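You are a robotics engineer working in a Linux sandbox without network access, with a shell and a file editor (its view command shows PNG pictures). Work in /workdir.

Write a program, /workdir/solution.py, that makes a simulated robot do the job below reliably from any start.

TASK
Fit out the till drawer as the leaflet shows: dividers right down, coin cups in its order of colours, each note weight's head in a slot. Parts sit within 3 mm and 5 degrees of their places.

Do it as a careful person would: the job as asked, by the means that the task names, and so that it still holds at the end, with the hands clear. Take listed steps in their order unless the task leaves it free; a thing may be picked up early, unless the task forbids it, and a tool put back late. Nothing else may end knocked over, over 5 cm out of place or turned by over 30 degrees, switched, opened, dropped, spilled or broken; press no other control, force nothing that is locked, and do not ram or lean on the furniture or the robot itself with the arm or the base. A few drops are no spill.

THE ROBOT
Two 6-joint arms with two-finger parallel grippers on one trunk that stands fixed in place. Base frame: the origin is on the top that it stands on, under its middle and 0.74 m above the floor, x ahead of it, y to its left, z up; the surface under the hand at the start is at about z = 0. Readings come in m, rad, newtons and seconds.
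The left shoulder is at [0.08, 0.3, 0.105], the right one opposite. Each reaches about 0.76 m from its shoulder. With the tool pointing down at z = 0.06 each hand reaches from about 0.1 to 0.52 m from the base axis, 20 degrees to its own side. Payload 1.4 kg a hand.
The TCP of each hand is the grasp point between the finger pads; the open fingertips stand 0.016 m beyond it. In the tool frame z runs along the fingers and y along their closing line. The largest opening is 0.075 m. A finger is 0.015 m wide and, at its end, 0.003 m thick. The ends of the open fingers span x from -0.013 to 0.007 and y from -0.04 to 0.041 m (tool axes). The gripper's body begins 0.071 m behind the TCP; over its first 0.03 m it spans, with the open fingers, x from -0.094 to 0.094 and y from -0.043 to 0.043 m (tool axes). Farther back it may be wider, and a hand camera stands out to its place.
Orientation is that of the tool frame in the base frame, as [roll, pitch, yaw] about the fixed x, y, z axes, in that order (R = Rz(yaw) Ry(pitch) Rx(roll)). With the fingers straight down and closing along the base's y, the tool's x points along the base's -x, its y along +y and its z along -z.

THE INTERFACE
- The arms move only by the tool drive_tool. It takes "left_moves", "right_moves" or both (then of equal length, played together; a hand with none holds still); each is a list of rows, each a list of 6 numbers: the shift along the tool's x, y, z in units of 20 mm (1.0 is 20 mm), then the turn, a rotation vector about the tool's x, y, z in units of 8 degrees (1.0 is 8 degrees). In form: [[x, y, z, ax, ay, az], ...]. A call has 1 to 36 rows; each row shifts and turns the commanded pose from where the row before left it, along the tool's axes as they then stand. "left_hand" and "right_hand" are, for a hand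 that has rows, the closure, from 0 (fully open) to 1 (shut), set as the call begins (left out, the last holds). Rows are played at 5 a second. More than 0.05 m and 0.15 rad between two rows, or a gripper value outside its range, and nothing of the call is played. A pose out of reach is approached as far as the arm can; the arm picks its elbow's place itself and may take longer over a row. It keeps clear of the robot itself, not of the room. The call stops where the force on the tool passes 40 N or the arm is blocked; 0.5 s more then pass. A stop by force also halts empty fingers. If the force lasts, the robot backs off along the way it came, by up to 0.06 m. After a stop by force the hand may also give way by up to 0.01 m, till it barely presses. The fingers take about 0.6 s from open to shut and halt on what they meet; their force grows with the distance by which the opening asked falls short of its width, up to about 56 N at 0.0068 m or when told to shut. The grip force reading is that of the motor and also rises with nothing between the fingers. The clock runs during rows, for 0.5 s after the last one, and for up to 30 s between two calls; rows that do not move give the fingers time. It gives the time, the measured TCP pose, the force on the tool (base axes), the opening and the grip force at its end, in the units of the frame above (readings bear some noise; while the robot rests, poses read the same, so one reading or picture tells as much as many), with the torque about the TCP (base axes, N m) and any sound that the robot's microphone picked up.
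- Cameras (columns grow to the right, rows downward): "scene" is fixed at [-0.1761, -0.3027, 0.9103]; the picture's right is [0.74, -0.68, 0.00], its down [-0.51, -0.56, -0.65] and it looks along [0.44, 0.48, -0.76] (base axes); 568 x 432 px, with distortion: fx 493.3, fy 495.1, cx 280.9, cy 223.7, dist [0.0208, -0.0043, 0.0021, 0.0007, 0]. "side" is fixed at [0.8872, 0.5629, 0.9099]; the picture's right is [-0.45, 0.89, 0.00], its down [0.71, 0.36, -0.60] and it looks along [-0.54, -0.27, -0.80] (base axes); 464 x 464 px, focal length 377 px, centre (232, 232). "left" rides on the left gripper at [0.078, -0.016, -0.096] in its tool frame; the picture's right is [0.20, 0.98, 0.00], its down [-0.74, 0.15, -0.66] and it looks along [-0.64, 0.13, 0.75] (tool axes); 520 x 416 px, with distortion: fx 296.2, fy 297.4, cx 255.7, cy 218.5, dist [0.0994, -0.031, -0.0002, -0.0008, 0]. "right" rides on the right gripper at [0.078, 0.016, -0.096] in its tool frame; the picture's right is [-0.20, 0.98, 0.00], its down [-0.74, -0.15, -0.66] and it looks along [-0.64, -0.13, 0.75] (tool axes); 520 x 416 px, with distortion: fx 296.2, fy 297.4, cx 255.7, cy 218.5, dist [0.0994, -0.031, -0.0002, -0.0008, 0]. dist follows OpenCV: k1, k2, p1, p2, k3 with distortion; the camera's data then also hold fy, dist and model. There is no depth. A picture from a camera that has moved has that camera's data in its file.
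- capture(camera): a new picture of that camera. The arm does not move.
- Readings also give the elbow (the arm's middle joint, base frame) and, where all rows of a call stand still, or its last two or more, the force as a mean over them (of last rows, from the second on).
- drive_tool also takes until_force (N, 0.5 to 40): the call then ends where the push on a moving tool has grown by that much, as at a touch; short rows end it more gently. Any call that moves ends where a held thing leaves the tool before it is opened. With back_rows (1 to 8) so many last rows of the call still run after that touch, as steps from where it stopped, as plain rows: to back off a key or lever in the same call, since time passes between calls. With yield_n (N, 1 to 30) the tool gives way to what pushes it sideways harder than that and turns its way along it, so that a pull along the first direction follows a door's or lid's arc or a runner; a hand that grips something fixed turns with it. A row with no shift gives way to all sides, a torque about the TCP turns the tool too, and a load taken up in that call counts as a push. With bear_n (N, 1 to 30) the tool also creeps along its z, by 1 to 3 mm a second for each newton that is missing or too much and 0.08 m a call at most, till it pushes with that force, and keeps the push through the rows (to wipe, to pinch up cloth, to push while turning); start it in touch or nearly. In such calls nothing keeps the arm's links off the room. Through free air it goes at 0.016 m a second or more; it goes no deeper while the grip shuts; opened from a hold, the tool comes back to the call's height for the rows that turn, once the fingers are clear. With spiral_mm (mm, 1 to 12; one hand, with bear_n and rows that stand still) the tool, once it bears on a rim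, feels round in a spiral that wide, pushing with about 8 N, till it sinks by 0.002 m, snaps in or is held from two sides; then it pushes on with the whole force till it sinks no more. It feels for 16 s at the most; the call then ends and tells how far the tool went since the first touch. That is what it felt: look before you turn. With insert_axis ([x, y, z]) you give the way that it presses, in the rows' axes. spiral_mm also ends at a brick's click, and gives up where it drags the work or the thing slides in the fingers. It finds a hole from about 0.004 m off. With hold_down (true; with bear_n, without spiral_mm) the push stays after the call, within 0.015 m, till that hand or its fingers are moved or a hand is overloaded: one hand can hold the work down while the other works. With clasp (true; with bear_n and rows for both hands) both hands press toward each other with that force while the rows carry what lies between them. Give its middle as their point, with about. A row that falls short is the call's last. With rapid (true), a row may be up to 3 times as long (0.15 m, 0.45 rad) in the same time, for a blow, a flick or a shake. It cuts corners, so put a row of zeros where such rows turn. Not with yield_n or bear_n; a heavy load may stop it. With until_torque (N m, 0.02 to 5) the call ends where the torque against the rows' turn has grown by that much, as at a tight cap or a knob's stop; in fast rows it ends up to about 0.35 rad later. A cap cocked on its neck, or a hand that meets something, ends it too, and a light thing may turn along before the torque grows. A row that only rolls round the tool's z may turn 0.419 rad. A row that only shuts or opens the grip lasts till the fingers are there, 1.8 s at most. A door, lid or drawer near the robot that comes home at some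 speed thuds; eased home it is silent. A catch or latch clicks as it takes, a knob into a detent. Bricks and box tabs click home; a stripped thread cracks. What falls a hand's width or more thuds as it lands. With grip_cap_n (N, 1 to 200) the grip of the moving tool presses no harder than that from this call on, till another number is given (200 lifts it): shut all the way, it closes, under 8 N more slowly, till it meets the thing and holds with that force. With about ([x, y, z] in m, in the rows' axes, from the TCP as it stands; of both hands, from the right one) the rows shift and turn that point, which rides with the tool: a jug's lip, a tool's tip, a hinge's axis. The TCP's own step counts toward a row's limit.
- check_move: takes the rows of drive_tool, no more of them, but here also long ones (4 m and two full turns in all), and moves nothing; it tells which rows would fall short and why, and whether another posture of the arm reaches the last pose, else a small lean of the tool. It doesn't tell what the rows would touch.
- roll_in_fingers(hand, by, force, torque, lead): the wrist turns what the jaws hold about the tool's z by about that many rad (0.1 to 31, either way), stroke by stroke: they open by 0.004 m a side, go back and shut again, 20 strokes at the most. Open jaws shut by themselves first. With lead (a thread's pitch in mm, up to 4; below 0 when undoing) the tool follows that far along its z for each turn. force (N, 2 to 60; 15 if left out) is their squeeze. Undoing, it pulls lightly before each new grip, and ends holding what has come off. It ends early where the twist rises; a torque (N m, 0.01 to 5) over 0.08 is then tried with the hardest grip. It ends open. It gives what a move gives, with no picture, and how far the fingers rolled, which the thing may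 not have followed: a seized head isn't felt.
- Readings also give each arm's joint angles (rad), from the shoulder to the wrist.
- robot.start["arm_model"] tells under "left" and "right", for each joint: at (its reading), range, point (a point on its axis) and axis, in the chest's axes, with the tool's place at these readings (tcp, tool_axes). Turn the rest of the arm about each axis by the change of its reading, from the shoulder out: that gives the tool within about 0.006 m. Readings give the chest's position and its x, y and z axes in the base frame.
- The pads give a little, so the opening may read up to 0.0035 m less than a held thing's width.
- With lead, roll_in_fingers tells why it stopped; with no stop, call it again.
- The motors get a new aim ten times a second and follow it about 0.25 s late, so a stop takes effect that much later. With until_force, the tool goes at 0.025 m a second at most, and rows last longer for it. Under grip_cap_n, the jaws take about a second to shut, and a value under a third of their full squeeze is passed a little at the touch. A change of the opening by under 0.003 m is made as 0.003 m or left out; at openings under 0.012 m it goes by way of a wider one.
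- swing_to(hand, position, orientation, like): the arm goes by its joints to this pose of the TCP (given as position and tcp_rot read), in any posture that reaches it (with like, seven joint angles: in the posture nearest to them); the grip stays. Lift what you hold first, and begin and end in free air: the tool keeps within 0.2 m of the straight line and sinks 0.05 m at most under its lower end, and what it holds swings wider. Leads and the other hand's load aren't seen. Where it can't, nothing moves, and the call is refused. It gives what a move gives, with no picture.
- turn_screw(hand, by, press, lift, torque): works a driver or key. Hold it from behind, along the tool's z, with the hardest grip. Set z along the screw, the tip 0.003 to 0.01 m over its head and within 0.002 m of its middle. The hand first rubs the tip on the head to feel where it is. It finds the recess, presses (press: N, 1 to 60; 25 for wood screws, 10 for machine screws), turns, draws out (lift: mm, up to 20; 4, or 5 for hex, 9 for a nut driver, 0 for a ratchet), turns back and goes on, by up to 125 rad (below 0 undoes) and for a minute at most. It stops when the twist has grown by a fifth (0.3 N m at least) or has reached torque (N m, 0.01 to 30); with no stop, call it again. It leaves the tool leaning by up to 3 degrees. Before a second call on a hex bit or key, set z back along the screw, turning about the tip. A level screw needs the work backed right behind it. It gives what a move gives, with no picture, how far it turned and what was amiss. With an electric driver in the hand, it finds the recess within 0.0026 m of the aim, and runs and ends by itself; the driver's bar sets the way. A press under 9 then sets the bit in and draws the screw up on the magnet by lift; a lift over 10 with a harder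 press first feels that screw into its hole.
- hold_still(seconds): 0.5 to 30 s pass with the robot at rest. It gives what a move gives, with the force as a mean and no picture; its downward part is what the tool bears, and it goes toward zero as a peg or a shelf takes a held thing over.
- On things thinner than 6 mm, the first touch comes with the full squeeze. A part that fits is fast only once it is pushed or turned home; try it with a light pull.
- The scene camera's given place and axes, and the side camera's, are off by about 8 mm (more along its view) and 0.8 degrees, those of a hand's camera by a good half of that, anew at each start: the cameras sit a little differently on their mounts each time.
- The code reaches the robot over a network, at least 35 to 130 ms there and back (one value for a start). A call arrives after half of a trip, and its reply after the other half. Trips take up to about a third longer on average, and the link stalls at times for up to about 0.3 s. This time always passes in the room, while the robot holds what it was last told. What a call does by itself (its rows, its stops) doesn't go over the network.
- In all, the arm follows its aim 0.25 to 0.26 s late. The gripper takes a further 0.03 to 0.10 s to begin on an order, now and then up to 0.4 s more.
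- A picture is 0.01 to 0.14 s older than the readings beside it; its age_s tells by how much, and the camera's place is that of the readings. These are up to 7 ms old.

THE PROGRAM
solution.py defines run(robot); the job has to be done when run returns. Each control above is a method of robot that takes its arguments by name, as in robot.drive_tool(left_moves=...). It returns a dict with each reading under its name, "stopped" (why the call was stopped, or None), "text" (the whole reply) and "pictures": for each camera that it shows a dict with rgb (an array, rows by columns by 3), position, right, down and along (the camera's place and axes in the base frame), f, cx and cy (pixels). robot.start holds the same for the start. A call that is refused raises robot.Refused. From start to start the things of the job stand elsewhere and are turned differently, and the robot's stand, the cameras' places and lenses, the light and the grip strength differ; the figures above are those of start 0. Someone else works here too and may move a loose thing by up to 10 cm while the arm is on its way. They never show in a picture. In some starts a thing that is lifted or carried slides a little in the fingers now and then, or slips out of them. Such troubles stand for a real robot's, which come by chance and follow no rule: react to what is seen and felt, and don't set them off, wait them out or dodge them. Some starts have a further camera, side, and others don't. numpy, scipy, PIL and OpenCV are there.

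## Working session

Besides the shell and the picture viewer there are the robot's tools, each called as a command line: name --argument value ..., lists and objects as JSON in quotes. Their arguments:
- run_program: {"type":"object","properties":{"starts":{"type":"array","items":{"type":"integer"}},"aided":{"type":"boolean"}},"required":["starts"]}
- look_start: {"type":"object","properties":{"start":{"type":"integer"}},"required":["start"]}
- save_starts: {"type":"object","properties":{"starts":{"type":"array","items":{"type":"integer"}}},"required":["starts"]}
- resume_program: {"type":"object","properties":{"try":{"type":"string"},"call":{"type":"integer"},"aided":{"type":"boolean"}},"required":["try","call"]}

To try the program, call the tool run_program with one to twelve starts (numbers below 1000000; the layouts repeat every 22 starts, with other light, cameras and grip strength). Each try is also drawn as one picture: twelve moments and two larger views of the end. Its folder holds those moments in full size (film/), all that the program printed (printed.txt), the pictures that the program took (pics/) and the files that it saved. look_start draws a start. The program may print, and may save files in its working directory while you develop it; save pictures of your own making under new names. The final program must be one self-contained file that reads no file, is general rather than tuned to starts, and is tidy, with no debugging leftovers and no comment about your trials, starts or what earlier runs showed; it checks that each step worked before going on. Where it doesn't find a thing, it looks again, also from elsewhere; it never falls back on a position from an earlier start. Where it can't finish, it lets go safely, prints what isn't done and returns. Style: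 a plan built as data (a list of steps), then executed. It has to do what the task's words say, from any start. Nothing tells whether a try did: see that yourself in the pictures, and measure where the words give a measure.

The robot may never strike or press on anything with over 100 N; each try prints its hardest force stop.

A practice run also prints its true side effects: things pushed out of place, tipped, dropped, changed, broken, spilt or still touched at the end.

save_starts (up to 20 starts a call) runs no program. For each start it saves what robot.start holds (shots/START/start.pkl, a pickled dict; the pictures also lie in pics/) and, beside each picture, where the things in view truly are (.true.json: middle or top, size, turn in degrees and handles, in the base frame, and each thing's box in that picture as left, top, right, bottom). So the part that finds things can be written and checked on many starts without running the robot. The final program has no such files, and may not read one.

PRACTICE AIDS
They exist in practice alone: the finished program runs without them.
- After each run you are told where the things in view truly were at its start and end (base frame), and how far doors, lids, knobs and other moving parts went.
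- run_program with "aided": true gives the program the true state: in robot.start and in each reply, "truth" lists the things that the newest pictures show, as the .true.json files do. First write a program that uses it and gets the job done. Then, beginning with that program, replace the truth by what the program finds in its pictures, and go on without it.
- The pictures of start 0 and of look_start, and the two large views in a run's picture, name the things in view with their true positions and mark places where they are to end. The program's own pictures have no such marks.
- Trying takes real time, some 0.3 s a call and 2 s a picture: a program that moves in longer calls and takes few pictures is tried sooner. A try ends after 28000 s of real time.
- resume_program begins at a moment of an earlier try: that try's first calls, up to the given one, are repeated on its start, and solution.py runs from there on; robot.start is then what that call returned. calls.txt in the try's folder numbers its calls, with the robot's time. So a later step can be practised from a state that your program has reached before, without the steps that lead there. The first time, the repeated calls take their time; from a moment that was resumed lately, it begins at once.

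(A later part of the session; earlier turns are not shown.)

run_program --starts '[0]' --aided true

```text
start 0: the program ran to its end; ended at 179 s after 87 calls; force stops 0; side effects: till long is still touched; picture: runs/016_start0/film.png
truly, at the start (base frame, m): till drawer middle [0.343, 0.311, 0.033], turned -95.0 degrees; long divider middle [0.321, 0.736, 0.029], turned 9.0 degrees; short divider middle [0.329, 0.687, 0.029], turned 9.0 degrees; short divider middle [0.336, 0.637, 0.029], turned 9.0 degrees; short divider middle [0.344, 0.588, 0.029], turned 9.0 degrees; coin cup middle [0.337, -0.126, 0.019], turned 120.0 degrees; coin cup middle [0.177, -0.001, 0.019], turned -17.0 degrees; coin cup middle [0.186, -0.118, 0.019], turned -144.0 degrees; coin cup middle [0.311, 0.048, 0.019], turned 8.0 degrees; note weight middle [0.556, 0.067, 0.021], turned -103.0 degrees; note weight middle [0.462, 0.019, 0.021], turned -89.0 degrees; note weight middle [0.551, -0.062, 0.021], turned 110.0 degrees; note weight middle [0.498, -0.171, 0.021], turned -53.0 degrees; till drawer leaflet middle [0.685, 0.342, 0.133], turned -90.0 degrees; divider rack middle [0.332, 0.662, 0.009], turned -81.0 degrees
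truly, at the end (base frame, m): till drawer middle [0.343, 0.311, 0.033], turned -95.0 degrees; long divider middle [0.312, 0.314, 0.057], turned 84.0 degrees; short divider middle [0.329, 0.687, 0.029], turned 9.0 degrees; short divider middle [0.336, 0.637, 0.029], turned 9.0 degrees; short divider middle [0.344, 0.588, 0.029], turned 9.0 degrees; coin cup middle [0.337, -0.126, 0.019], turned 120.0 degrees; coin cup middle [0.177, -0.001, 0.019], turned -17.0 degrees; coin cup middle [0.186, -0.118, 0.019], turned -144.0 degrees; coin cup middle [0.311, 0.048, 0.019], turned 8.0 degrees; note weight middle [0.556, 0.067, 0.021], turned -103.0 degrees; note weight middle [0.462, 0.019, 0.021], turned -89.0 degrees; note weight middle [0.551, -0.062, 0.021], turned 110.0 degrees; note weight middle [0.498, -0.171, 0.021], turned -53.0 degrees; till drawer leaflet middle [0.685, 0.342, 0.133], turned -90.0 degrees; divider rack middle [0.332, 0.662, 0.009], turned -81.0 degrees
```

```bash
cd /workdir && cat runs/016_start0/dbg.txt
```

```text
['red', 'yellow', 'blue', 'white'] 38 66.99583625793457
#42 PICK long divider left cost 2.7 final True spot [-22.0 0.0 33.0] lean -32
   at grip [1.6 -0.3 -0.7][0.1 0.2 0.3] ['dr0.00/0.0 lo0.68/0.4', 'dr0.00/0.0 lo0.67/0.5']
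   opening 5.0
#54  [-0.8 0.8 73.5][-0.8 -0.2 75.9] rot [0.3 0.4 0.2] hand [-1.9 -0.1 -0.7][0.1 0.3 -0.1] F [2.7 0.6 0.9] dr0.46/0.6 lo0.15/0.6 dr0.71/0.5 lo0.65/0.4
#57 lower0 [-3.1 0.7 54.9][-2.4 3.2 76.1] rot [0.3 3.6 -0.4] hand [-2.0 -0.1 -0.5][0.1 0.1 -0.1] F [3.9 -1.8 0.2] dr0.46/0.6 lo0.19/0.8 dr0.71/0.5 lo0.66/0.4
#60 lower0 [-1.4 2.6 53.5][-0.7 -0.5 74.9] rot [0.4 3.6 0.5] hand [-2.1 -0.2 -0.4][0.2 0.0 -0.1] F [-3.2 1.2 -2.7] dr0.46/0.6 lo0.20/0.7 dr0.71/0.4 lo0.65/0.4
#63 lower1 [-0.0 3.9 50.1][0.3 4.4 65.7] rot [0.6 2.6 -0.1] hand [-2.9 -0.2 -0.3][0.1 0.8 -0.2] F [1.6 -3.5 4.3] dr0.47/0.6 lo0.16/0.8 dr0.71/0.4 lo0.67/0.4
#66 feel1/4 [0.3 3.7 49.8][0.5 5.6 60.8] rot [0.8 1.9 -0.3] hand [-3.3 -0.2 0.1][0.1 1.9 -0.2] F [2.4 -4.1 2.6] dr0.47/0.6 lo0.16/0.8 dr0.71/0.4 lo0.66/0.4
#69 feel1/7 [-0.7 3.9 47.8][-0.4 3.9 61.7] rot [0.7 2.4 -0.0] hand [-2.8 -0.2 0.5][0.1 2.6 -0.2] F [3.5 -0.2 1.4] dr0.47/0.6 lo0.16/0.8 dr0.70/0.4 lo0.66/0.4
#72 lower2 [-0.8 4.0 47.5][-0.8 3.5 49.6] rot [0.8 0.4 0.1] hand [-2.6 -0.2 0.6][0.1 2.7 -0.2] F [-0.9 0.0 8.5] dr0.49/0.6 lo0.18/0.8 dr0.70/0.4 lo0.69/0.4
#75 feel2/4 [-0.9 3.1 47.9][-0.9 3.5 49.4] rot [-0.1 0.3 -0.1] hand [-2.6 -0.2 0.4][0.1 2.7 -0.2] F [1.5 -3.6 6.4] dr0.49/0.6 lo0.17/0.8 dr0.70/0.4 lo0.65/0.4
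#78 lower3 [1.2 1.3 25.3][1.2 3.4 26.5] rot [0.6 0.2 -0.4] hand [-2.6 -0.2 0.4][0.1 2.7 -0.2] F [-0.1 -3.0 13.6] dr0.49/0.6 lo0.20/0.8 dr0.68/0.4 lo0.18/0.4
#81 feel3/4 [1.8 1.4 26.1][1.8 3.0 25.8] rot [0.0 -0.0 -0.3] hand [-2.6 -0.2 0.4][0.1 2.7 -0.2] F [0.9 -2.6 9.5] dr0.49/0.6 lo0.11/0.8 dr0.68/0.4 lo0.20/0.4
#84 feel3/7 [2.2 1.3 26.6][2.2 2.4 25.6] rot [-0.7 -0.2 -0.2] hand [-2.6 -0.2 0.4][0.1 2.7 -0.2] F [0.4 -1.9 9.4] dr0.49/0.6 lo0.20/0.8 dr0.68/0.4 lo0.18/0.4
#87 feel3/10 [5.6 1.0 30.3][5.7 2.6 22.2] rot [-0.3 -1.4 -0.3] hand [-2.6 -0.2 0.4][0.1 2.7 -0.2] F [0.4 -3.3 9.7] dr0.49/0.6 lo0.17/0.8 dr0.67/0.4 lo0.20/0.4
TROUBLE the long divider did not go in
```

```bash
cd /workdir && wc -l src/* dev/*.py && ls runs
```

```text
   106 src/a_geometry.py
   164 src/b_parts.py
   127 src/c_kinematics.py
   145 src/d_estimate.py
   107 src/e_arm.py
   198 src/f_room.py
   266 src/g_vision.py
   149 src/h_eyes.py
    90 src/i_grips.py
   123 src/j_scout.py
   146 src/k_hands.py
    19 dev/ba.py
    15 dev/cal1.py
    22 dev/cal2.py
    26 dev/col.py
    33 dev/det.py
    12 dev/detr.py
    14 dev/detv.py
    52 dev/dims.py
    27 dev/exp1.py
    33 dev/exp2.py
    17 dev/exp3.py
    29 dev/exp4.py
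    37 dev/exp5.py
    33 dev/exp6.py
    25 dev/exp7.py
    30 dev/exp8.py
    23 dev/exp9.py
    27 dev/explib.py
    19 dev/fake.py
     9 dev/fit1.py
    14 dev/fit2.py
    18 dev/fit3.py
    20 dev/id1.py
    16 dev/id2.py
    35 dev/inst.py
    42 dev/kin.py
    11 dev/lay.py
    15 dev/lays.py
    11 dev/lm.py
    40 dev/models0.py
    12 dev/mont.py
    26 dev/plant.py
    14 dev/plot.py
    38 dev/rec.py
    12 dev/sheet.py
  1717 dev/sol.py
     8 dev/t.py
    47 dev/tools.py
    29 dev/track.py
   125 dev/vis0.py
  4373 total
002_start1
004_start0
005_start0
006_start0
007_start1
008_start1
009_start11
010_start44
010_start46
011_start47
011_start48
011_start53
011_start54
011_start58
011_start60
011_start62
011_start64
011_start65
011_start66
012_start0
013_start10
013_start2
013_start20
013_start3
014_start10
014_start2
014_start3
015_start2
016_start0
```

```bash
cd /workdir && cat src/a_geometry.py src/b_parts.py src/c_kinematics.py
```

```text
"""Fit out the till drawer: dividers, coin cups and note weights, as the leaflet shows.

The arms are soft and their readings are off by degrees, so all fine work is guided by the
hand cameras.  Edge models of the parts are fitted to every picture, and one Kalman filter
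keeps the poses of the parts, the errors of the arms and the places of the cameras.
Lengths are in metres and angles in radians; poses are 4 x 4 matrices.
"""
import itertools
from collections import namedtuple

import cv2
import numpy as np
from scipy.sparse.csgraph import shortest_path
from scipy.spatial.transform import Rotation

MM = 1e-3
DEG = np.pi / 180
HANDS = ("left", "right")


class Trouble(Exception):
    """A step did not work."""


# ---------------------------------------------------------------- poses

def pose(position=(0, 0, 0), turn=(0, 0, 0)):
    """The pose with this position and this rotation vector."""
    matrix = np.eye(4)
    matrix[:3, :3] = cv2.Rodrigues(np.array(turn, float))[0]
    matrix[:3, 3] = position
    return matrix


def flat_pose(x, y, yaw=0.0, z=0.0):
    return pose((x, y, z), (0, 0, yaw))


def pose_of(rotation, position):
    matrix = np.eye(4)
    matrix[:3, :3] = Rotation.from_matrix(rotation).as_matrix()
    matrix[:3, 3] = position
    return matrix


def inverse(matrix):
    out = np.zeros_like(matrix)
    back = np.swapaxes(matrix[..., :3, :3], -1, -2)
    out[..., :3, :3] = back
    out[..., :3, 3] = -(back @ matrix[..., :3, 3:])[..., 0]
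    out[..., 3, 3] = 1
    return out


def carry(matrix, points):
    """The points, given in the pose's own frame, in the frame outside it."""
    return np.asarray(points) @ matrix[:3, :3].T + matrix[:3, 3]


def from_twist(twist):
    return pose(twist[:3], twist[3:])


def to_twist(matrix):
    return np.r_[matrix[:3, 3], Rotation.from_matrix(matrix[:3, :3]).as_rotvec()]


def adjoint(matrix):
    """Takes a small shift and turn from the pose's own frame to the frame outside it."""
    out = np.zeros((6, 6))
    out[:3, :3] = out[3:, 3:] = matrix[:3, :3]
    out[:3, 3:] = np.cross(matrix[:3, 3], matrix[:3, :3].T).T
    return out


def turns(axis, angles):
    """Rotation matrices about one coordinate axis, for an array of angles."""
    angles = np.asarray(angles, float)
    out = np.zeros(angles.shape + (3, 3))
    i, j = (axis + 1) % 3, (axis + 2) % 3
    out[..., axis, axis] = 1
    out[..., i, i] = out[..., j, j] = np.cos(angles)
    out[..., j, i] = np.sin(angles)
    out[..., i, j] = -np.sin(angles)
    return out


def yaw_of(matrix):
    return np.arctan2(matrix[1, 0], matrix[0, 0])


def wrap(angle):
    return (angle + np.pi) % (2 * np.pi) - np.pi


def unit(vector):
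    return vector / (np.linalg.norm(vector, axis=-1, keepdims=True) + 1e-12)


def lifted(matrix, height):
    out = np.array(matrix)
    out[..., 2, 3] += height
    return out


HALF_TURN = flat_pose(0, 0, np.pi)


# ---------------------------------------------------------------- the things of the job

Edges = namedtuple("Edges", "points ways faces length")


class Shape:
    """A body made of boxes and upright posts, given in millimetres, with samples of its edges.

    A box is (x0, x1, y0, y1, z0, z1) and a post (x, y, radius, z0, z1).  Each edge sample has
    a point, the edge's direction, and the ways that lead from it over its two faces.  The solid
    is a coarser set of boxes to keep clear of; the patches are boxes for each of its paints.
    """

    def __init__(self, boxes, posts=(), solid=None, patches=None, spacing=2.0):
        self.boxes = np.array(boxes, float).reshape(-1, 3, 2) * MM
        self.posts = np.array(posts, float).reshape(-1, 5) * MM
        around = [[(x - r, x + r), (y - r, y + r), (z0, z1)] for x, y, r, z0, z1 in self.posts]
        self.solid = np.array(list(self.boxes) + around) if solid is None else np.reshape(solid, (-1, 3, 2)) * MM
        self.patches = [np.reshape(patch, (-1, 3, 2)) * MM for patch in patches or [boxes]]
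        self.bounds = np.stack([self.solid[..., 0].min(0), self.solid[..., 1].max(0)], -1)
        self.corners = np.array(list(itertools.product(*self.bounds)))
        self.middle = self.bounds.mean(1)
        self.radius = np.linalg.norm(self.corners[0] - self.middle)
        self.sharp = self.sample_edges(spacing * MM)

    def holds(self, points):
        spans = points[:, None, :, None] - self.boxes
        return ((spans[..., 0] > 0) & (spans[..., 1] < 0)).all(2).any(1)

    def sample_edges(self, spacing):
        """Samples the edges that stand out, leaving out the seams between boxes."""
        rows = []
        for box, axis, i, j in itertools.product(self.boxes, range(3), (0, 1), (0, 1)):
            way, first, second = np.eye(3)[[axis, (axis + 1) % 3, (axis + 2) % 3]]
            size = box[axis, 1] - box[axis, 0]
            count = max(1, round(size / spacing))
            points = (np.outer(box[axis, 0] + (np.arange(count) + 0.5) * size / count, way)
                      + first * box[:, i] + second * box[:, j])
            filled = sum(self.holds(points + 0.2 * MM * (a * first + b * second)).astype(int)
                         for a in (-1, 1) for b in (-1, 1))
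            rows += [np.r_[point, way, first * (1 - 2 * i), second * (1 - 2 * j), size / count]
                     for point in points[filled == 1]]
        rows = np.array(rows)
        return Edges(rows[:, :3], rows[:, 3:6], rows[:, 6:12].reshape(-1, 2, 3), rows[:, 12])

    def edges(self, eye):
        """The sharp edges, and the outlines of the posts as they are seen from this point."""
        parts = [self.sharp]
        for x, y, radius, low, high in self.posts:
            toward = np.arctan2(eye[1] - y, eye[0] - x)
            count = 10
            share = (np.arange(count) + 0.5) / count
            up = np.tile([0.0, 0.0, 1.0], (count, 1))
            for side in (-1, 1):
                out = turns(2, np.full(count, toward + side * np.pi / 2))[..., 0]
                points = [x, y, 0] + radius * out + up * (low + share * (high - low))[:, None]
                parts.append(Edges(points, up, np.stack([-out, -out], 1), np.full(count, (high - low) / count)))
            rim = turns(2, toward + np.pi * (0.6 + 0.8 * share))
            parts.append(Edges([x, y, high] + (radius - 0.4 * MM) * rim[..., 0], rim[..., 1],
                               np.stack([-rim[..., 0]] * 2, 1), np.full(count, 0.8 * np.pi * radius / count)))
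        return Edges(*map(np.concatenate, zip(*parts)))

    def hides(self, eye, points):
        """Whether the body stands between the eye and each point."""
        rays = points - eye
        reach = np.linalg.norm(rays, axis=1)
        rays = rays / reach[:, None] + 1e-12
        reach = reach - 0.6 * MM
        cuts = (self.boxes - eye[:, None])[None] / rays[:, None, :, None]
        enter = np.minimum(cuts[..., 0], cuts[..., 1]).max(2)
        leave = np.maximum(cuts[..., 0], cuts[..., 1]).min(2)
        hidden = ((leave > enter + 1e-5) & (enter < reach[:, None]) & (leave > 0)).any(1)
        for x, y, radius, low, high in self.posts:
            offset = eye[:2] - (x, y)
            flat, near = (rays[:, :2] ** 2).sum(1), rays[:, :2] @ offset
            square = near ** 2 - flat * (offset @ offset - (radius - 0.5 * MM) ** 2)
            half = np.sqrt(np.maximum(square, 0))
            ends = np.sort((np.array([low, high]) - eye[2]) / rays[:, 2:], 1)
            enter, leave = np.maximum((-near - half) / flat, ends[:, 0]), np.minimum((half - near) / flat, ends[:, 1])
            hidden |= (leave > enter) & (enter < reach) & (leave > 0)
        return hidden

    def distance(self, points):
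        """From each point to the body; below zero inside it."""
        solid = self.solid
        beyond = np.abs(points[..., None, :] - solid.mean(2)) - (solid[..., 1] - solid[..., 0]) / 2
        return (np.linalg.norm(np.maximum(beyond, 0), axis=-1) + np.minimum(beyond.max(-1), 0)).min(-1)


def between(half, gaps):
    """The stretches from -half to half that the gaps, each a (middle, width), leave."""
    ends = [-half] + [middle + side * width / 2 for middle, width in sorted(gaps) for side in (-1, 1)] + [half]
    return list(zip(ends[::2], ends[1::2]))


CROSSINGS = (-84, 0, 84)             # the short dividers' places along the drawer, in mm
BAYS = (-126, -42, 42, 126)          # the middles of the compartments between them
LONG_AT = -43                        # the long divider's place across the drawer
RACK_SLOTS = (-75, -25, 25, 75)
FLOOR, RIM = 8 * MM, 60 * MM         # the drawer's floor and the top of its walls
DIVIDER_HEIGHT = 46 * MM


def drawer_shape():
    """The origin is under the middle of the inside; y runs from the green front to the back."""
    grooves = [(x, 7) for x in CROSSINGS]
    boxes = [(-185, 185, -140, -124, 0, 66), (-177, 177, -124, 134, 0, 8), (-177, 177, -124, -118, 8, 60),
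             (-177, 177, 127.5, 134, 8, 60), (-177, -171, -118, 112, 8, 60), (171, 177, -118, 112, 8, 60)]
    boxes += [(*x, -118, -112, 8, 60) for x in between(171, grooves)]
    boxes += [(*x, *y, 8, 60) for x in ((-171, -165), (165, 171)) for y in between(112, [(LONG_AT, 7)])]
    boxes += [(*x, 112, 118, 8, 60) for x in between(177, grooves + [(x, 7.4) for x in BAYS])]
    boxes += [(*x, 118, 127.5, 8, 60) for x in between(177, [(x, 15.4) for x in BAYS])]
    solid = boxes[:2] + [(-177, 177, -124, -112, 0, 60), (-177, 177, 112, 134, 0, 60), (-177, -165, -124, 134, 0, 60),
                         (165, 177, -124, 134, 0, 60), (-12, 12, -162, -140, 0, 46)]
    return Shape(boxes, solid=solid, patches=[boxes[:1], boxes[1:]], spacing=3)


def divider_shape(half, notches, low, high):
    """Along x, standing on z = 0; the notches are cut between the heights low and high."""
    whole = (high, 46) if low == 0 else (0, low)
    boxes = [(-half, half, -3, 3, *whole)] + [(*x, -3, 3, low, high) for x in between(half, notches)]
    return Shape(boxes, solid=[(-half, half, -3, 3, 0, 46)])


DRAWER = drawer_shape()
RACK = Shape([(-95, 95, -80, 80, 0, 6)] + [(*x, -80, 80, 6, 18) for x in between(95, [(x, 8) for x in RACK_SLOTS])],
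             solid=[(-95, 95, -80, 80, 0, 18)], spacing=3)
LONG = divider_shape(169, [(x, 8) for x in CROSSINGS], 22.5, 46)
SHORT = divider_shape(116, [(LONG_AT, 7)], 0, 23.4)
CUP = Shape([(-38, 38, -32, 32, 0, 3), (-38, 38, -32, -29.4, 3, 38), (-38, 38, 29.4, 32, 3, 38),
             (-38, -35.4, -29.4, 29.4, 3, 38), (35.4, 38, -29.4, 29.4, 3, 38), (-2, 2, -29.4, 29.4, 3, 38)])
WEIGHT = Shape([(-8, 8, -55, 39, 0, 3), (-2, 2, 33, 39, 3, 17), (-2, 2, 39, 49, 0, 17), (-6, 6, 49, 54.7, 0, 17)],
               posts=[(0, -0.8, 3.5, 3, 22), (0, -0.8, 6, 22, 42)], spacing=1.5)
LEAFLET = Shape([(-210, 210, 0, 1, 0, 298), (64, 188, -0.5, 0, 26, 114)],          # the sheet and its plan view
                solid=[(-212, 212, -4, 4, -12, 302), (-212, 212, 0, 175, -12, 200)], spacing=4,
                patches=[[(x0, x1, -1, -0.6, z0, z1) for x0, x1, z0, z1 in areas] for areas in (
                    [(10, 200, 272, 292), (-200, 200, 141, 151), (-200, -100, 6, 20), (-190, 200, 225, 238)],
                    [(66, 186, 56, 112), (-55, 20, 70, 95), (-175, -122, 178, 200)])])
LEAFLET_LEAN = pose((0, 0, 10 * MM), (-30 * DEG, 0, 0))
PLAN_CUPS = [(x * MM, 0, 40 * MM) for x in (81.7, 111.7, 141.7, 171.7)]            # where the plan shows the cups

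# Colours against the table's: a line through (log red/green, log blue/green), its width, and the log brightness.
Paint = namedtuple("Paint", "line width levels")
PAINTS = {
    "table": Paint([(-0.02, 0.03), (0.02, -0.03)], 0.04, (-1.2, 0.6)),
    "wood": Paint([(0.17, -0.28), (0.42, -0.57)], 0.065, (-1.0, 1.2)),
    "green": Paint([(-0.14, -0.22), (0.0, -0.24)], 0.07, (-1.6, 0.4)),
    "walnut": Paint([(0.24, -0.26), (0.43, -0.55)], 0.07, (-2.0, -0.1)),
    "birch": Paint([(0.16, -0.28), (0.24, -0.36)], 0.05, (-0.6, 0.9)),
    "brass": Paint([(0.06, -0.12), (0.12, -0.42), (0.27, -0.65), (0.38, -1.0)], 0.09, (-1.4, 1.5)),
    "red": Paint([(0.5, -0.12), (1.6, -0.45)], 0.14, (-2.6, 0.5)),
    "yellow": Paint([(0.25, -0.6), (0.33, -1.1), (0.45, -1.9)], 0.1, (-2.0, 0.5)),
    "blue": Paint([(-0.14, 0.24), (-0.6, 0.55)], 0.07, (-2.2, 0.1)),
    "white": Paint([(0.08, -0.1), (0.15, -0.2)], 0.045, (-1.0, 1.2)),
}
CUP_COLOURS = ("red", "yellow", "blue", "white")

# The places in the drawer.
LONG_SEAT = flat_pose(0, LONG_AT * MM, 0, FLOOR)
SHORT_SEATS = [flat_pose(x * MM, 0, np.pi / 2, FLOOR) for x in CROSSINGS]
CUP_SEATS = [flat_pose(x * MM, -79 * MM, 0, FLOOR) for x in BAYS]
WEIGHT_SEATS = [flat_pose(x * MM, 70.9 * MM, 0, FLOOR) for x in BAYS]

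# ---------------------------------------------------------------- the arms' kinematics

JOINTS = [0, 1, 3, 4, 5, 6]          # the third of the seven readings is no joint
LINK_MASSES = (1.5, 1.0, 0.5, 0.4, 0.9)
Frames = namedtuple("Frames", "tool points axes link")


class Chain:
    """One arm: base yaw, three pitch joints, wrist yaw and roll.  Works on arrays of postures."""

    def __init__(self, start, hand):
        model = start["arm_model"][hand]
        at = np.array(model["at"])[JOINTS]
        points = np.array(model["point"])[JOINTS] + start["chest position"]
        axes = unit(np.array(model["axis"])[JOINTS])
        self.limits = np.array(model["range"])[JOINTS]
        self.sense = np.sign(axes[0, 2])
        self.base = np.array([points[0, 0], points[0, 1], points[1, 2]])
        self.reach_out = np.linalg.norm(points[1] - self.base)
        upper, fore = points[2] - points[1], points[3] - points[2]
        self.upper, self.fore = np.linalg.norm(upper), np.linalg.norm(fore)
        self.bend = at[2] - np.arccos(unit(upper) @ unit(fore))
        along = unit(np.cross(axes[4], axes[3])) * self.sense
        self.wrist = (points[4] - points[3]) @ along
        tcp = np.array(model["tcp"]) + start["chest position"]
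        self.tip = np.array(model["tool_axes"]) @ (tcp - points[3] - self.wrist * along)
        self.tip[1] = 0

    def frames(self, q):
        """The tool's pose, a point and the axis of each joint, and the axes of the wrist link."""
        q = np.asarray(q, float)
        heading = turns(2, self.sense * q[..., 0])
        out, across, up = heading[..., 0], heading[..., 1], heading[..., 2]

        def leaning(angle):
            return np.sin(angle)[..., None] * out + np.cos(angle)[..., None] * up

        shoulder = self.base + self.reach_out * out
        elbow = shoulder + self.upper * leaning(q[..., 1])
        wrist = elbow + self.fore * leaning(q[..., 1] + q[..., 2] - self.bend)
        link = heading @ turns(1, q[..., 1:4].sum(-1))
        centre = wrist + self.wrist * link[..., 2]
        hand = link @ turns(0, self.sense * (q[..., 4] - np.pi / 2)) @ turns(2, self.sense * q[..., 5])
        tool = np.zeros(q.shape[:-1] + (4, 4))
        tool[..., :3, :3], tool[..., :3, 3], tool[..., 3, 3] = hand, centre + hand @ self.tip, 1
        points = np.stack([self.base + 0 * out, shoulder, elbow, wrist, centre, centre], -2)
        axes = np.stack([self.sense * up, across, across, across,
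                         self.sense * link[..., 0], self.sense * hand[..., 2]], -2)
        return Frames(tool, points, axes, link)

    def tool(self, q):
        return self.frames(q).tool

    def solve(self, tool):
        """The postures for these tool poses; NaN where the arm is too short."""
        centre = tool[..., :3, 3] - tool[..., :3, :3] @ self.tip - self.base
        yaw = np.arctan2(centre[..., 1], centre[..., 0])
        local = turns(2, -yaw) @ tool[..., :3, :3]
        pitch = np.arctan2(local[..., 0, 2], local[..., 2, 2]) % (2 * np.pi)
        out = np.hypot(centre[..., 0], centre[..., 1]) - self.reach_out - self.wrist * np.sin(pitch)
        up = centre[..., 2] - self.wrist * np.cos(pitch)
        cosine = (out ** 2 + up ** 2 - self.upper ** 2 - self.fore ** 2) / (2 * self.upper * self.fore)
        knee = np.where(np.abs(cosine) < 1, np.arccos(np.clip(cosine, -1, 1)), np.nan)
        shoulder = np.arctan2(out, up) - np.arctan2(self.fore * np.sin(knee), self.upper + self.fore * cosine)
        elbow = knee + self.bend
        return np.stack([self.sense * yaw, shoulder, elbow, pitch - shoulder - elbow,
                         np.pi / 2 - self.sense * np.arcsin(np.clip(local[..., 1, 2], -1, 1)),
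                         self.sense * np.arctan2(local[..., 1, 0], local[..., 1, 1])], -1)

    def jacobian(self, q):
        """The tool's shift and turn, in its own axes, for a small turn of each joint."""
        frames = self.frames(q)
        back = frames.tool[:3, :3].T
        return np.vstack([back @ np.cross(frames.axes, frames.tool[:3, 3] - frames.points).T,
                          back @ frames.axes.T])

    def load(self, q):
        """The torque of the arm's own weight on each joint."""
        frames = self.frames(q)
        joints = frames.points
        palm = frames.tool[..., :3, 3] + frames.tool[..., :3, :3] @ np.array([-0.03, 0, -0.1])
        middles = [(joints[..., i, :] + joints[..., i + 1, :]) / 2 for i in (1, 2, 3)]
        torque = np.zeros(np.shape(q))
        for last, (mass, middle) in enumerate(zip(LINK_MASSES, middles + [joints[..., 4, :], palm]), 2):
            moments = np.cross(middle[..., None, :] - joints[..., :last, :], [0, 0, -9.81 * mass])
            torque[..., :last] += (moments * frames.axes[..., :last, :]).sum(-1)
        return torque

    def margin(self, q):
        """How far the postures are from the joints' ends, a straight elbow, and the camera meeting the shoulder."""
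        frames = self.frames(q)
        camera = frames.tool[..., :3, :] @ np.array([0.082, 0, -0.104, 1])
        rooms = [np.minimum(q - self.limits[:, 0], self.limits[:, 1] - q).min(-1), (q[..., 2] - self.bend - 0.25) / 2,
                 8 * (np.linalg.norm(camera - frames.points[..., 1, :], axis=-1) - 0.073)]
        return np.nan_to_num(np.min(rooms, 0), nan=-1.0)

    def balls(self, q, opening):
        """The middles of the balls that enclose the fingers, the hand and the arm."""
        frames = self.frames(q)
        joints, tool = frames.points, frames.tool
        local = HAND_BALLS[:, :3] * [1, -self.sense, 1] + np.outer(HAND_BALLS[:, 4], [0, -self.sense * opening / 2, 0])
        hand = local @ np.swapaxes(tool[..., :3, :3], -1, -2) + tool[..., None, :3, 3]
        base, shoulder, elbow, wrist, centre = (joints[..., i, :] for i in range(5))
        forearm = (frames.link @ turns(1, -np.asarray(q)[..., 3]))[..., 2] * self.fore * np.cos(self.bend)
        motor = centre - 0.085 * frames.link[..., 0]
        ends = np.stack([base * [1, 1, 0], shoulder, elbow, wrist - forearm, wrist, centre, motor], -2)
        link, share = ARM_BALLS[:, 0].astype(int), ARM_BALLS[:, 1:2]
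        return np.concatenate([hand, ends[..., link, :] * (1 - share) + ends[..., link + 1, :] * share], -2)


def hand_balls():
    """Rows of x, y, z and radius in the left tool's frame, and the side to which the ball opens."""
    finger = [(13, 3, (-3, 3)), (7, 4, (-8, -2, 4)), (0, 5.5, (-13, -5, 3)), (-10, 8, (-20, -9, 1)),
              (-22, 11, (-28, -14, -1)), (-38, 15, (-44, -24, -4)), (-56, 18, (-78, -54, -30, -6)),
              (-72, 21, (-76, -44, -12))]
    rows = [(x, side * 0.85 * radius, z, radius, side) for z, radius, xs in finger for x in xs for side in (-1, 1)]
    rows += [(-44, 0, z, 38, 0) for z in (-95, -130, -165)]
    rows += [(0, 0, -120, 18, 0), (25, -5, -125, 18, 0), (50, -10, -122, 18, 0), (82, -17, -104, 30, 0)]
    return np.array(rows, float) * [MM, MM, MM, MM, 1]


HAND_BALLS = hand_balls()
ARM_BALLS = np.array([(link, share, radius) for link, radius, shares in (
    (5, 0.038, [0.5, 1]), (4, 0.042, [0.5, 1]), (3, 0.042, np.linspace(0.2, 1, 5)), (2, 0.05, [0.7]),
    (1, 0.045, np.linspace(1, 0, 6)), (0, 0.05, [0.45])) for share in shares])
BALL_RADII = np.r_[HAND_BALLS[:, 3], ARM_BALLS[:, 2]]
```

```bash
cd /workdir && cat src/d_estimate.py src/e_arm.py
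```

```text
# ---------------------------------------------------------------- what is believed, and how firmly

class Estimate:
    """A Kalman filter over the small errors of all that is known only roughly."""

    SIZE = 168

    def __init__(self):
        self.spread = np.zeros((self.SIZE, self.SIZE))
        self.members, self.used = [], 0

    def enrol(self, member, count):
        self.members.append(member)
        self.used += count
        return slice(self.used - count, self.used)

    def fade(self, slots, keep, sigmas):
        """Keeps that share of these errors and adds fresh ones."""
        self.spread[slots] *= np.reshape(keep, (-1, 1))
        self.spread[:, slots] *= keep
        self.spread[slots, slots] += np.diag(np.square(sigmas))

    def save(self):
        return self.spread.copy(), [dict(vars(member)) for member in self.members]

    def restore(self, saved):
        self.spread = saved[0].copy()
        for member, state in zip(self.members, saved[1]):
            vars(member).update(state)

    def absorb(self, jacobian, information, pull):
        """Takes in a measurement, given as the curvature and the slope of its log-likelihood."""
        cross = self.spread @ jacobian.T
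        gain = cross @ np.linalg.inv(np.eye(len(pull)) + information @ jacobian @ cross)
        self.spread -= gain @ information @ cross.T
        self.spread = (self.spread + self.spread.T) / 2
        for member in self.members:
            member.correct((gain @ pull)[member.slots])


def sigmas_of(shift_mm, turn_deg):
    return np.r_[np.ones(3) * shift_mm * MM, np.ones(3) * turn_deg * DEG]


class Frame:
    """A pose that is known roughly, in the base frame or in a parent that carries it."""

    def __init__(self, estimate):
        self.estimate, self.slots = estimate, estimate.enrol(self, 6)
        self.parent = self.local = None

    @property
    def pose(self):
        return self.local if self.parent is None else self.parent.pose @ self.local

    def put(self, local, sigmas, parent=None):
        self.parent, self.local = parent, local
        self.estimate.fade(self.slots, 0, sigmas)

    def loosen(self, sigmas, about=np.eye(4)):
        """Allows for an unknown move, whose sigmas hold in the axes of a pose given in this frame."""
        root = adjoint(about) * sigmas
        self.estimate.spread[self.slots, self.slots] += root @ root.T

    def attach(self, parent):
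        """Stays where it is, but from now on moves with this parent."""
        change = np.eye(Estimate.SIZE)
        change[self.slots] = self.jacobian(parent)
        self.estimate.spread = change @ self.estimate.spread @ change.T
        self.parent, self.local = parent, self.seen_from(parent)

    def shift(self, by):
        """Moves by an exactly known pose, given in its own frame."""
        change = np.eye(Estimate.SIZE)
        change[self.slots, self.slots] = adjoint(inverse(by))
        self.estimate.spread = change @ self.estimate.spread @ change.T
        self.local = self.local @ by

    def expect(self, local, sigmas, about=np.eye(4)):
        """Takes in that the pose in the parent is about this one."""
        root = adjoint(about) * sigmas
        information = np.linalg.inv(root @ root.T)
        self.estimate.absorb(self.jacobian(self.parent), information,
                             information @ to_twist(inverse(self.local) @ local))

    def seen_from(self, other):
        return self.pose if other is None else inverse(other.pose) @ self.pose

    def jacobian(self, other=None):
        """How the pose, as seen from the other frame, shifts and turns with the filter's errors."""
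        if other is not None:
            return self.jacobian() - adjoint(inverse(self.seen_from(other))) @ other.jacobian()
        out = np.zeros((6, Estimate.SIZE))
        out[:, self.slots] = np.eye(6)
        return out if self.parent is None else out + adjoint(inverse(self.local)) @ self.parent.jacobian()

    def spread(self, other=None):
        jacobian = self.jacobian(other)
        return jacobian @ self.estimate.spread @ jacobian.T

    def correct(self, step):
        if self.local is not None:
            self.local = self.local @ from_twist(step)


class Tool:
    """The true pose of a hand: each joint is off its reading by an offset, a sag and some slack."""

    SAG = np.array([0, 1, 8, 6, 4, 4]) * 1e-3             # rad for each N m
    SLACK = np.array([4, 2, 2.5, 3, 3.5, 3.5]) * 1e-3

    def __init__(self, estimate, chain):
        self.estimate, self.chain, self.slots = estimate, chain, estimate.enrol(self, 18)
        self.slack = slice(self.slots.stop - 6, self.slots.stop)
        self.errors = np.array([np.zeros(6), self.SAG, np.zeros(6)])
        estimate.fade(self.slots, 0, np.r_[np.full(6, 0.03), 0, 0.002, 0.004, 0.005, 0.005, 0.005, self.SLACK])
        self.read = self.load = self.posture = self.pose = None

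    def error_at(self, q):
        return self.errors[0] + self.errors[1] * self.chain.load(q) + self.errors[2]

    def moved_to(self, read):
        if self.read is not None:
            way = np.abs(read - self.read)
            keep = np.exp(-np.linalg.norm(way) / 0.5) * (1 - 0.15 * np.minimum(way / 0.01, 1))
            self.estimate.fade(self.slack, keep, self.SLACK * np.sqrt(1.002 - keep ** 2))
            self.errors = self.errors * [np.ones(6), np.ones(6), keep]
        self.read, self.load = read, self.chain.load(read)
        self.correct(np.zeros(18))

    def strain(self):
        """Touching something bends the arm in ways that its motors do not read."""
        self.estimate.fade(self.slack, 1, 1.5 * self.SLACK)

    def jacobian(self):
        out = np.zeros((6, Estimate.SIZE))
        out[:, self.slots] = self.chain.jacobian(self.posture) @ np.hstack([np.eye(6), np.diag(self.load), np.eye(6)])
        return out

    def correct(self, step):
        self.errors = self.errors + step.reshape(3, 6)
        self.posture = self.read + self.errors[0] + self.errors[1] * self.load + self.errors[2]
        self.pose = self.chain.tool(self.posture)


# ---------------------------------------------------------------- driving an arm

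FULL_OPENING = 0.075
FRICTION = np.array([7, 17, 17, 12, 12, 12]) * 1e-3      # how far each joint trails its command


def camera_pose(picture):
    return pose_of(np.array([picture["right"], picture["down"], picture["along"]]).T, picture["position"])


class Arm:
    """Takes true postures, allows for the arm's errors and friction, and sends them as rows."""

    def __init__(self, robot, estimate, hand):
        self.robot, self.hand = robot, hand
        self.chain = Chain(robot.start, hand)
        self.tool = Tool(estimate, self.chain)
        self.take_readings(robot.start)
        self.camera = Frame(estimate)
        self.camera.put(inverse(self.chain.tool(self.tool.read)) @ camera_pose(robot.start["pictures"][hand]),
                        sigmas_of(4, 0.4), self.tool)
        self.command, self.lead = None, np.zeros(6)
        self.held = self.grip = None

    def take_readings(self, reply):
        rotation = Rotation.from_euler("xyz", reply[self.hand + "_tcp_rot"]).as_matrix()
        read = self.chain.solve(pose_of(rotation, reply[self.hand + "_position"]))
        if np.isnan(read).any():
            read = np.array(reply[self.hand + "_joint angles"])[JOINTS]
        self.tool.moved_to(read)
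        self.opening = reply[self.hand + "_opening"]

    def margin(self, q):
        return self.chain.margin(q - self.tool.error_at(np.nan_to_num(q)))

    def take_command(self):
        """Makes the commanded pose a known one again: the pose where the hand stands."""
        here = self.chain.tool(self.tool.read)
        try:
            self.take_readings(self.robot.swing_to(
                hand=self.hand, position=here[:3, 3].tolist(), like=np.insert(self.tool.read, 2, 0).tolist(),
                orientation=Rotation.from_matrix(here[:3, :3]).as_euler("xyz").tolist()))
        except self.robot.Refused:
            pass
        self.command, self.lead = here, np.zeros(6)

    def send(self, commands, opening=None, **options):
        """Plays one row for each commanded posture.  Tells whether all of them were played."""
        if self.command is None:
            self.take_command()
        if opening is not None:
            options[self.hand + "_hand"] = float(np.clip(1 - opening / FULL_OPENING, 0, 1))
        rows = []
        for target in self.chain.tool(commands):
            twist = to_twist(inverse(self.command) @ target)
            count = int(max(np.linalg.norm(twist[:3]) / 0.048, np.linalg.norm(twist[3:]) / 0.14)) + 1
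            for share in np.arange(count, 0, -1):
                step = to_twist(inverse(self.command) @ target) / share
                rows.append((step / sigmas_of(20, 8)).tolist())
                self.command = self.command @ from_twist(step)
        for first in range(0, len(rows), 36):
            reply = self.robot.drive_tool(**{self.hand + "_moves": rows[first:first + 36]}, **options)
            self.take_readings(reply)
            if reply["stopped"] or "out of reach" in reply["text"]:
                self.command = None
                return False
        return True

    def follow(self, path, opening=None, **options):
        """Goes through these true postures, one a row, commanding ahead of each joint's friction."""
        reads = np.array(path) - self.tool.error_at(np.array(path))
        commands = []
        for read, step in zip(reads, np.diff(reads, axis=0, prepend=[self.tool.read])):
            self.lead = np.clip(self.lead + step / 0.0015, -1, 1)
            commands.append(read + FRICTION * self.lead)
        commands = np.clip(commands, self.chain.limits[:, 0] + 0.005, self.chain.limits[:, 1] - 0.005)
        return self.send(np.vstack([commands, commands[-1]]), opening, **options)

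    def paced(self, corners, pace):
        """Postures along the straight joint moves between the corners, easing in and out."""
        dense = np.vstack([np.linspace(a, b, 20) for a, b in zip(corners, corners[1:])])
        steps = np.maximum(np.linalg.norm(np.diff(self.chain.tool(dense)[:, :3, 3], axis=0), axis=1),
                           0.25 * np.linalg.norm(np.diff(dense, axis=0), axis=1))
        along = np.r_[0, np.cumsum(steps + 1e-9)]
        count = int(along[-1] / pace) + 3
        speeds = np.minimum(np.minimum(np.arange(1, count + 1), np.arange(count, 0, -1)), 3)
        return np.column_stack([np.interp(np.cumsum(speeds) / speeds.sum() * along[-1], along, q) for q in dense.T])

    def glide(self, poses, pace, opening=None, **options):
        """Moves the tool on straight lines through these poses."""
        path, start = [self.tool.posture], self.tool.pose
        for end in poses:
            twist = to_twist(inverse(start) @ end)
            count = int((np.linalg.norm(twist[:3]) + 0.1 * np.linalg.norm(twist[3:])) / 0.015) + 1
            path += list(self.chain.solve(np.array([start @ from_twist(twist * (i + 1) / count) for i in range(count)])))
            start = end
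        if np.isnan(path).any():
            raise Trouble(f"the {self.hand} hand cannot reach")
        return self.follow(self.paced(path, pace), opening, **options)

    def set_fingers(self, opening, **options):
        """Opens or shuts the fingers while the arm stands still."""
        if self.command is None:
            self.take_command()
        return self.send([self.chain.solve(self.command)] * 5, opening, **options)
```

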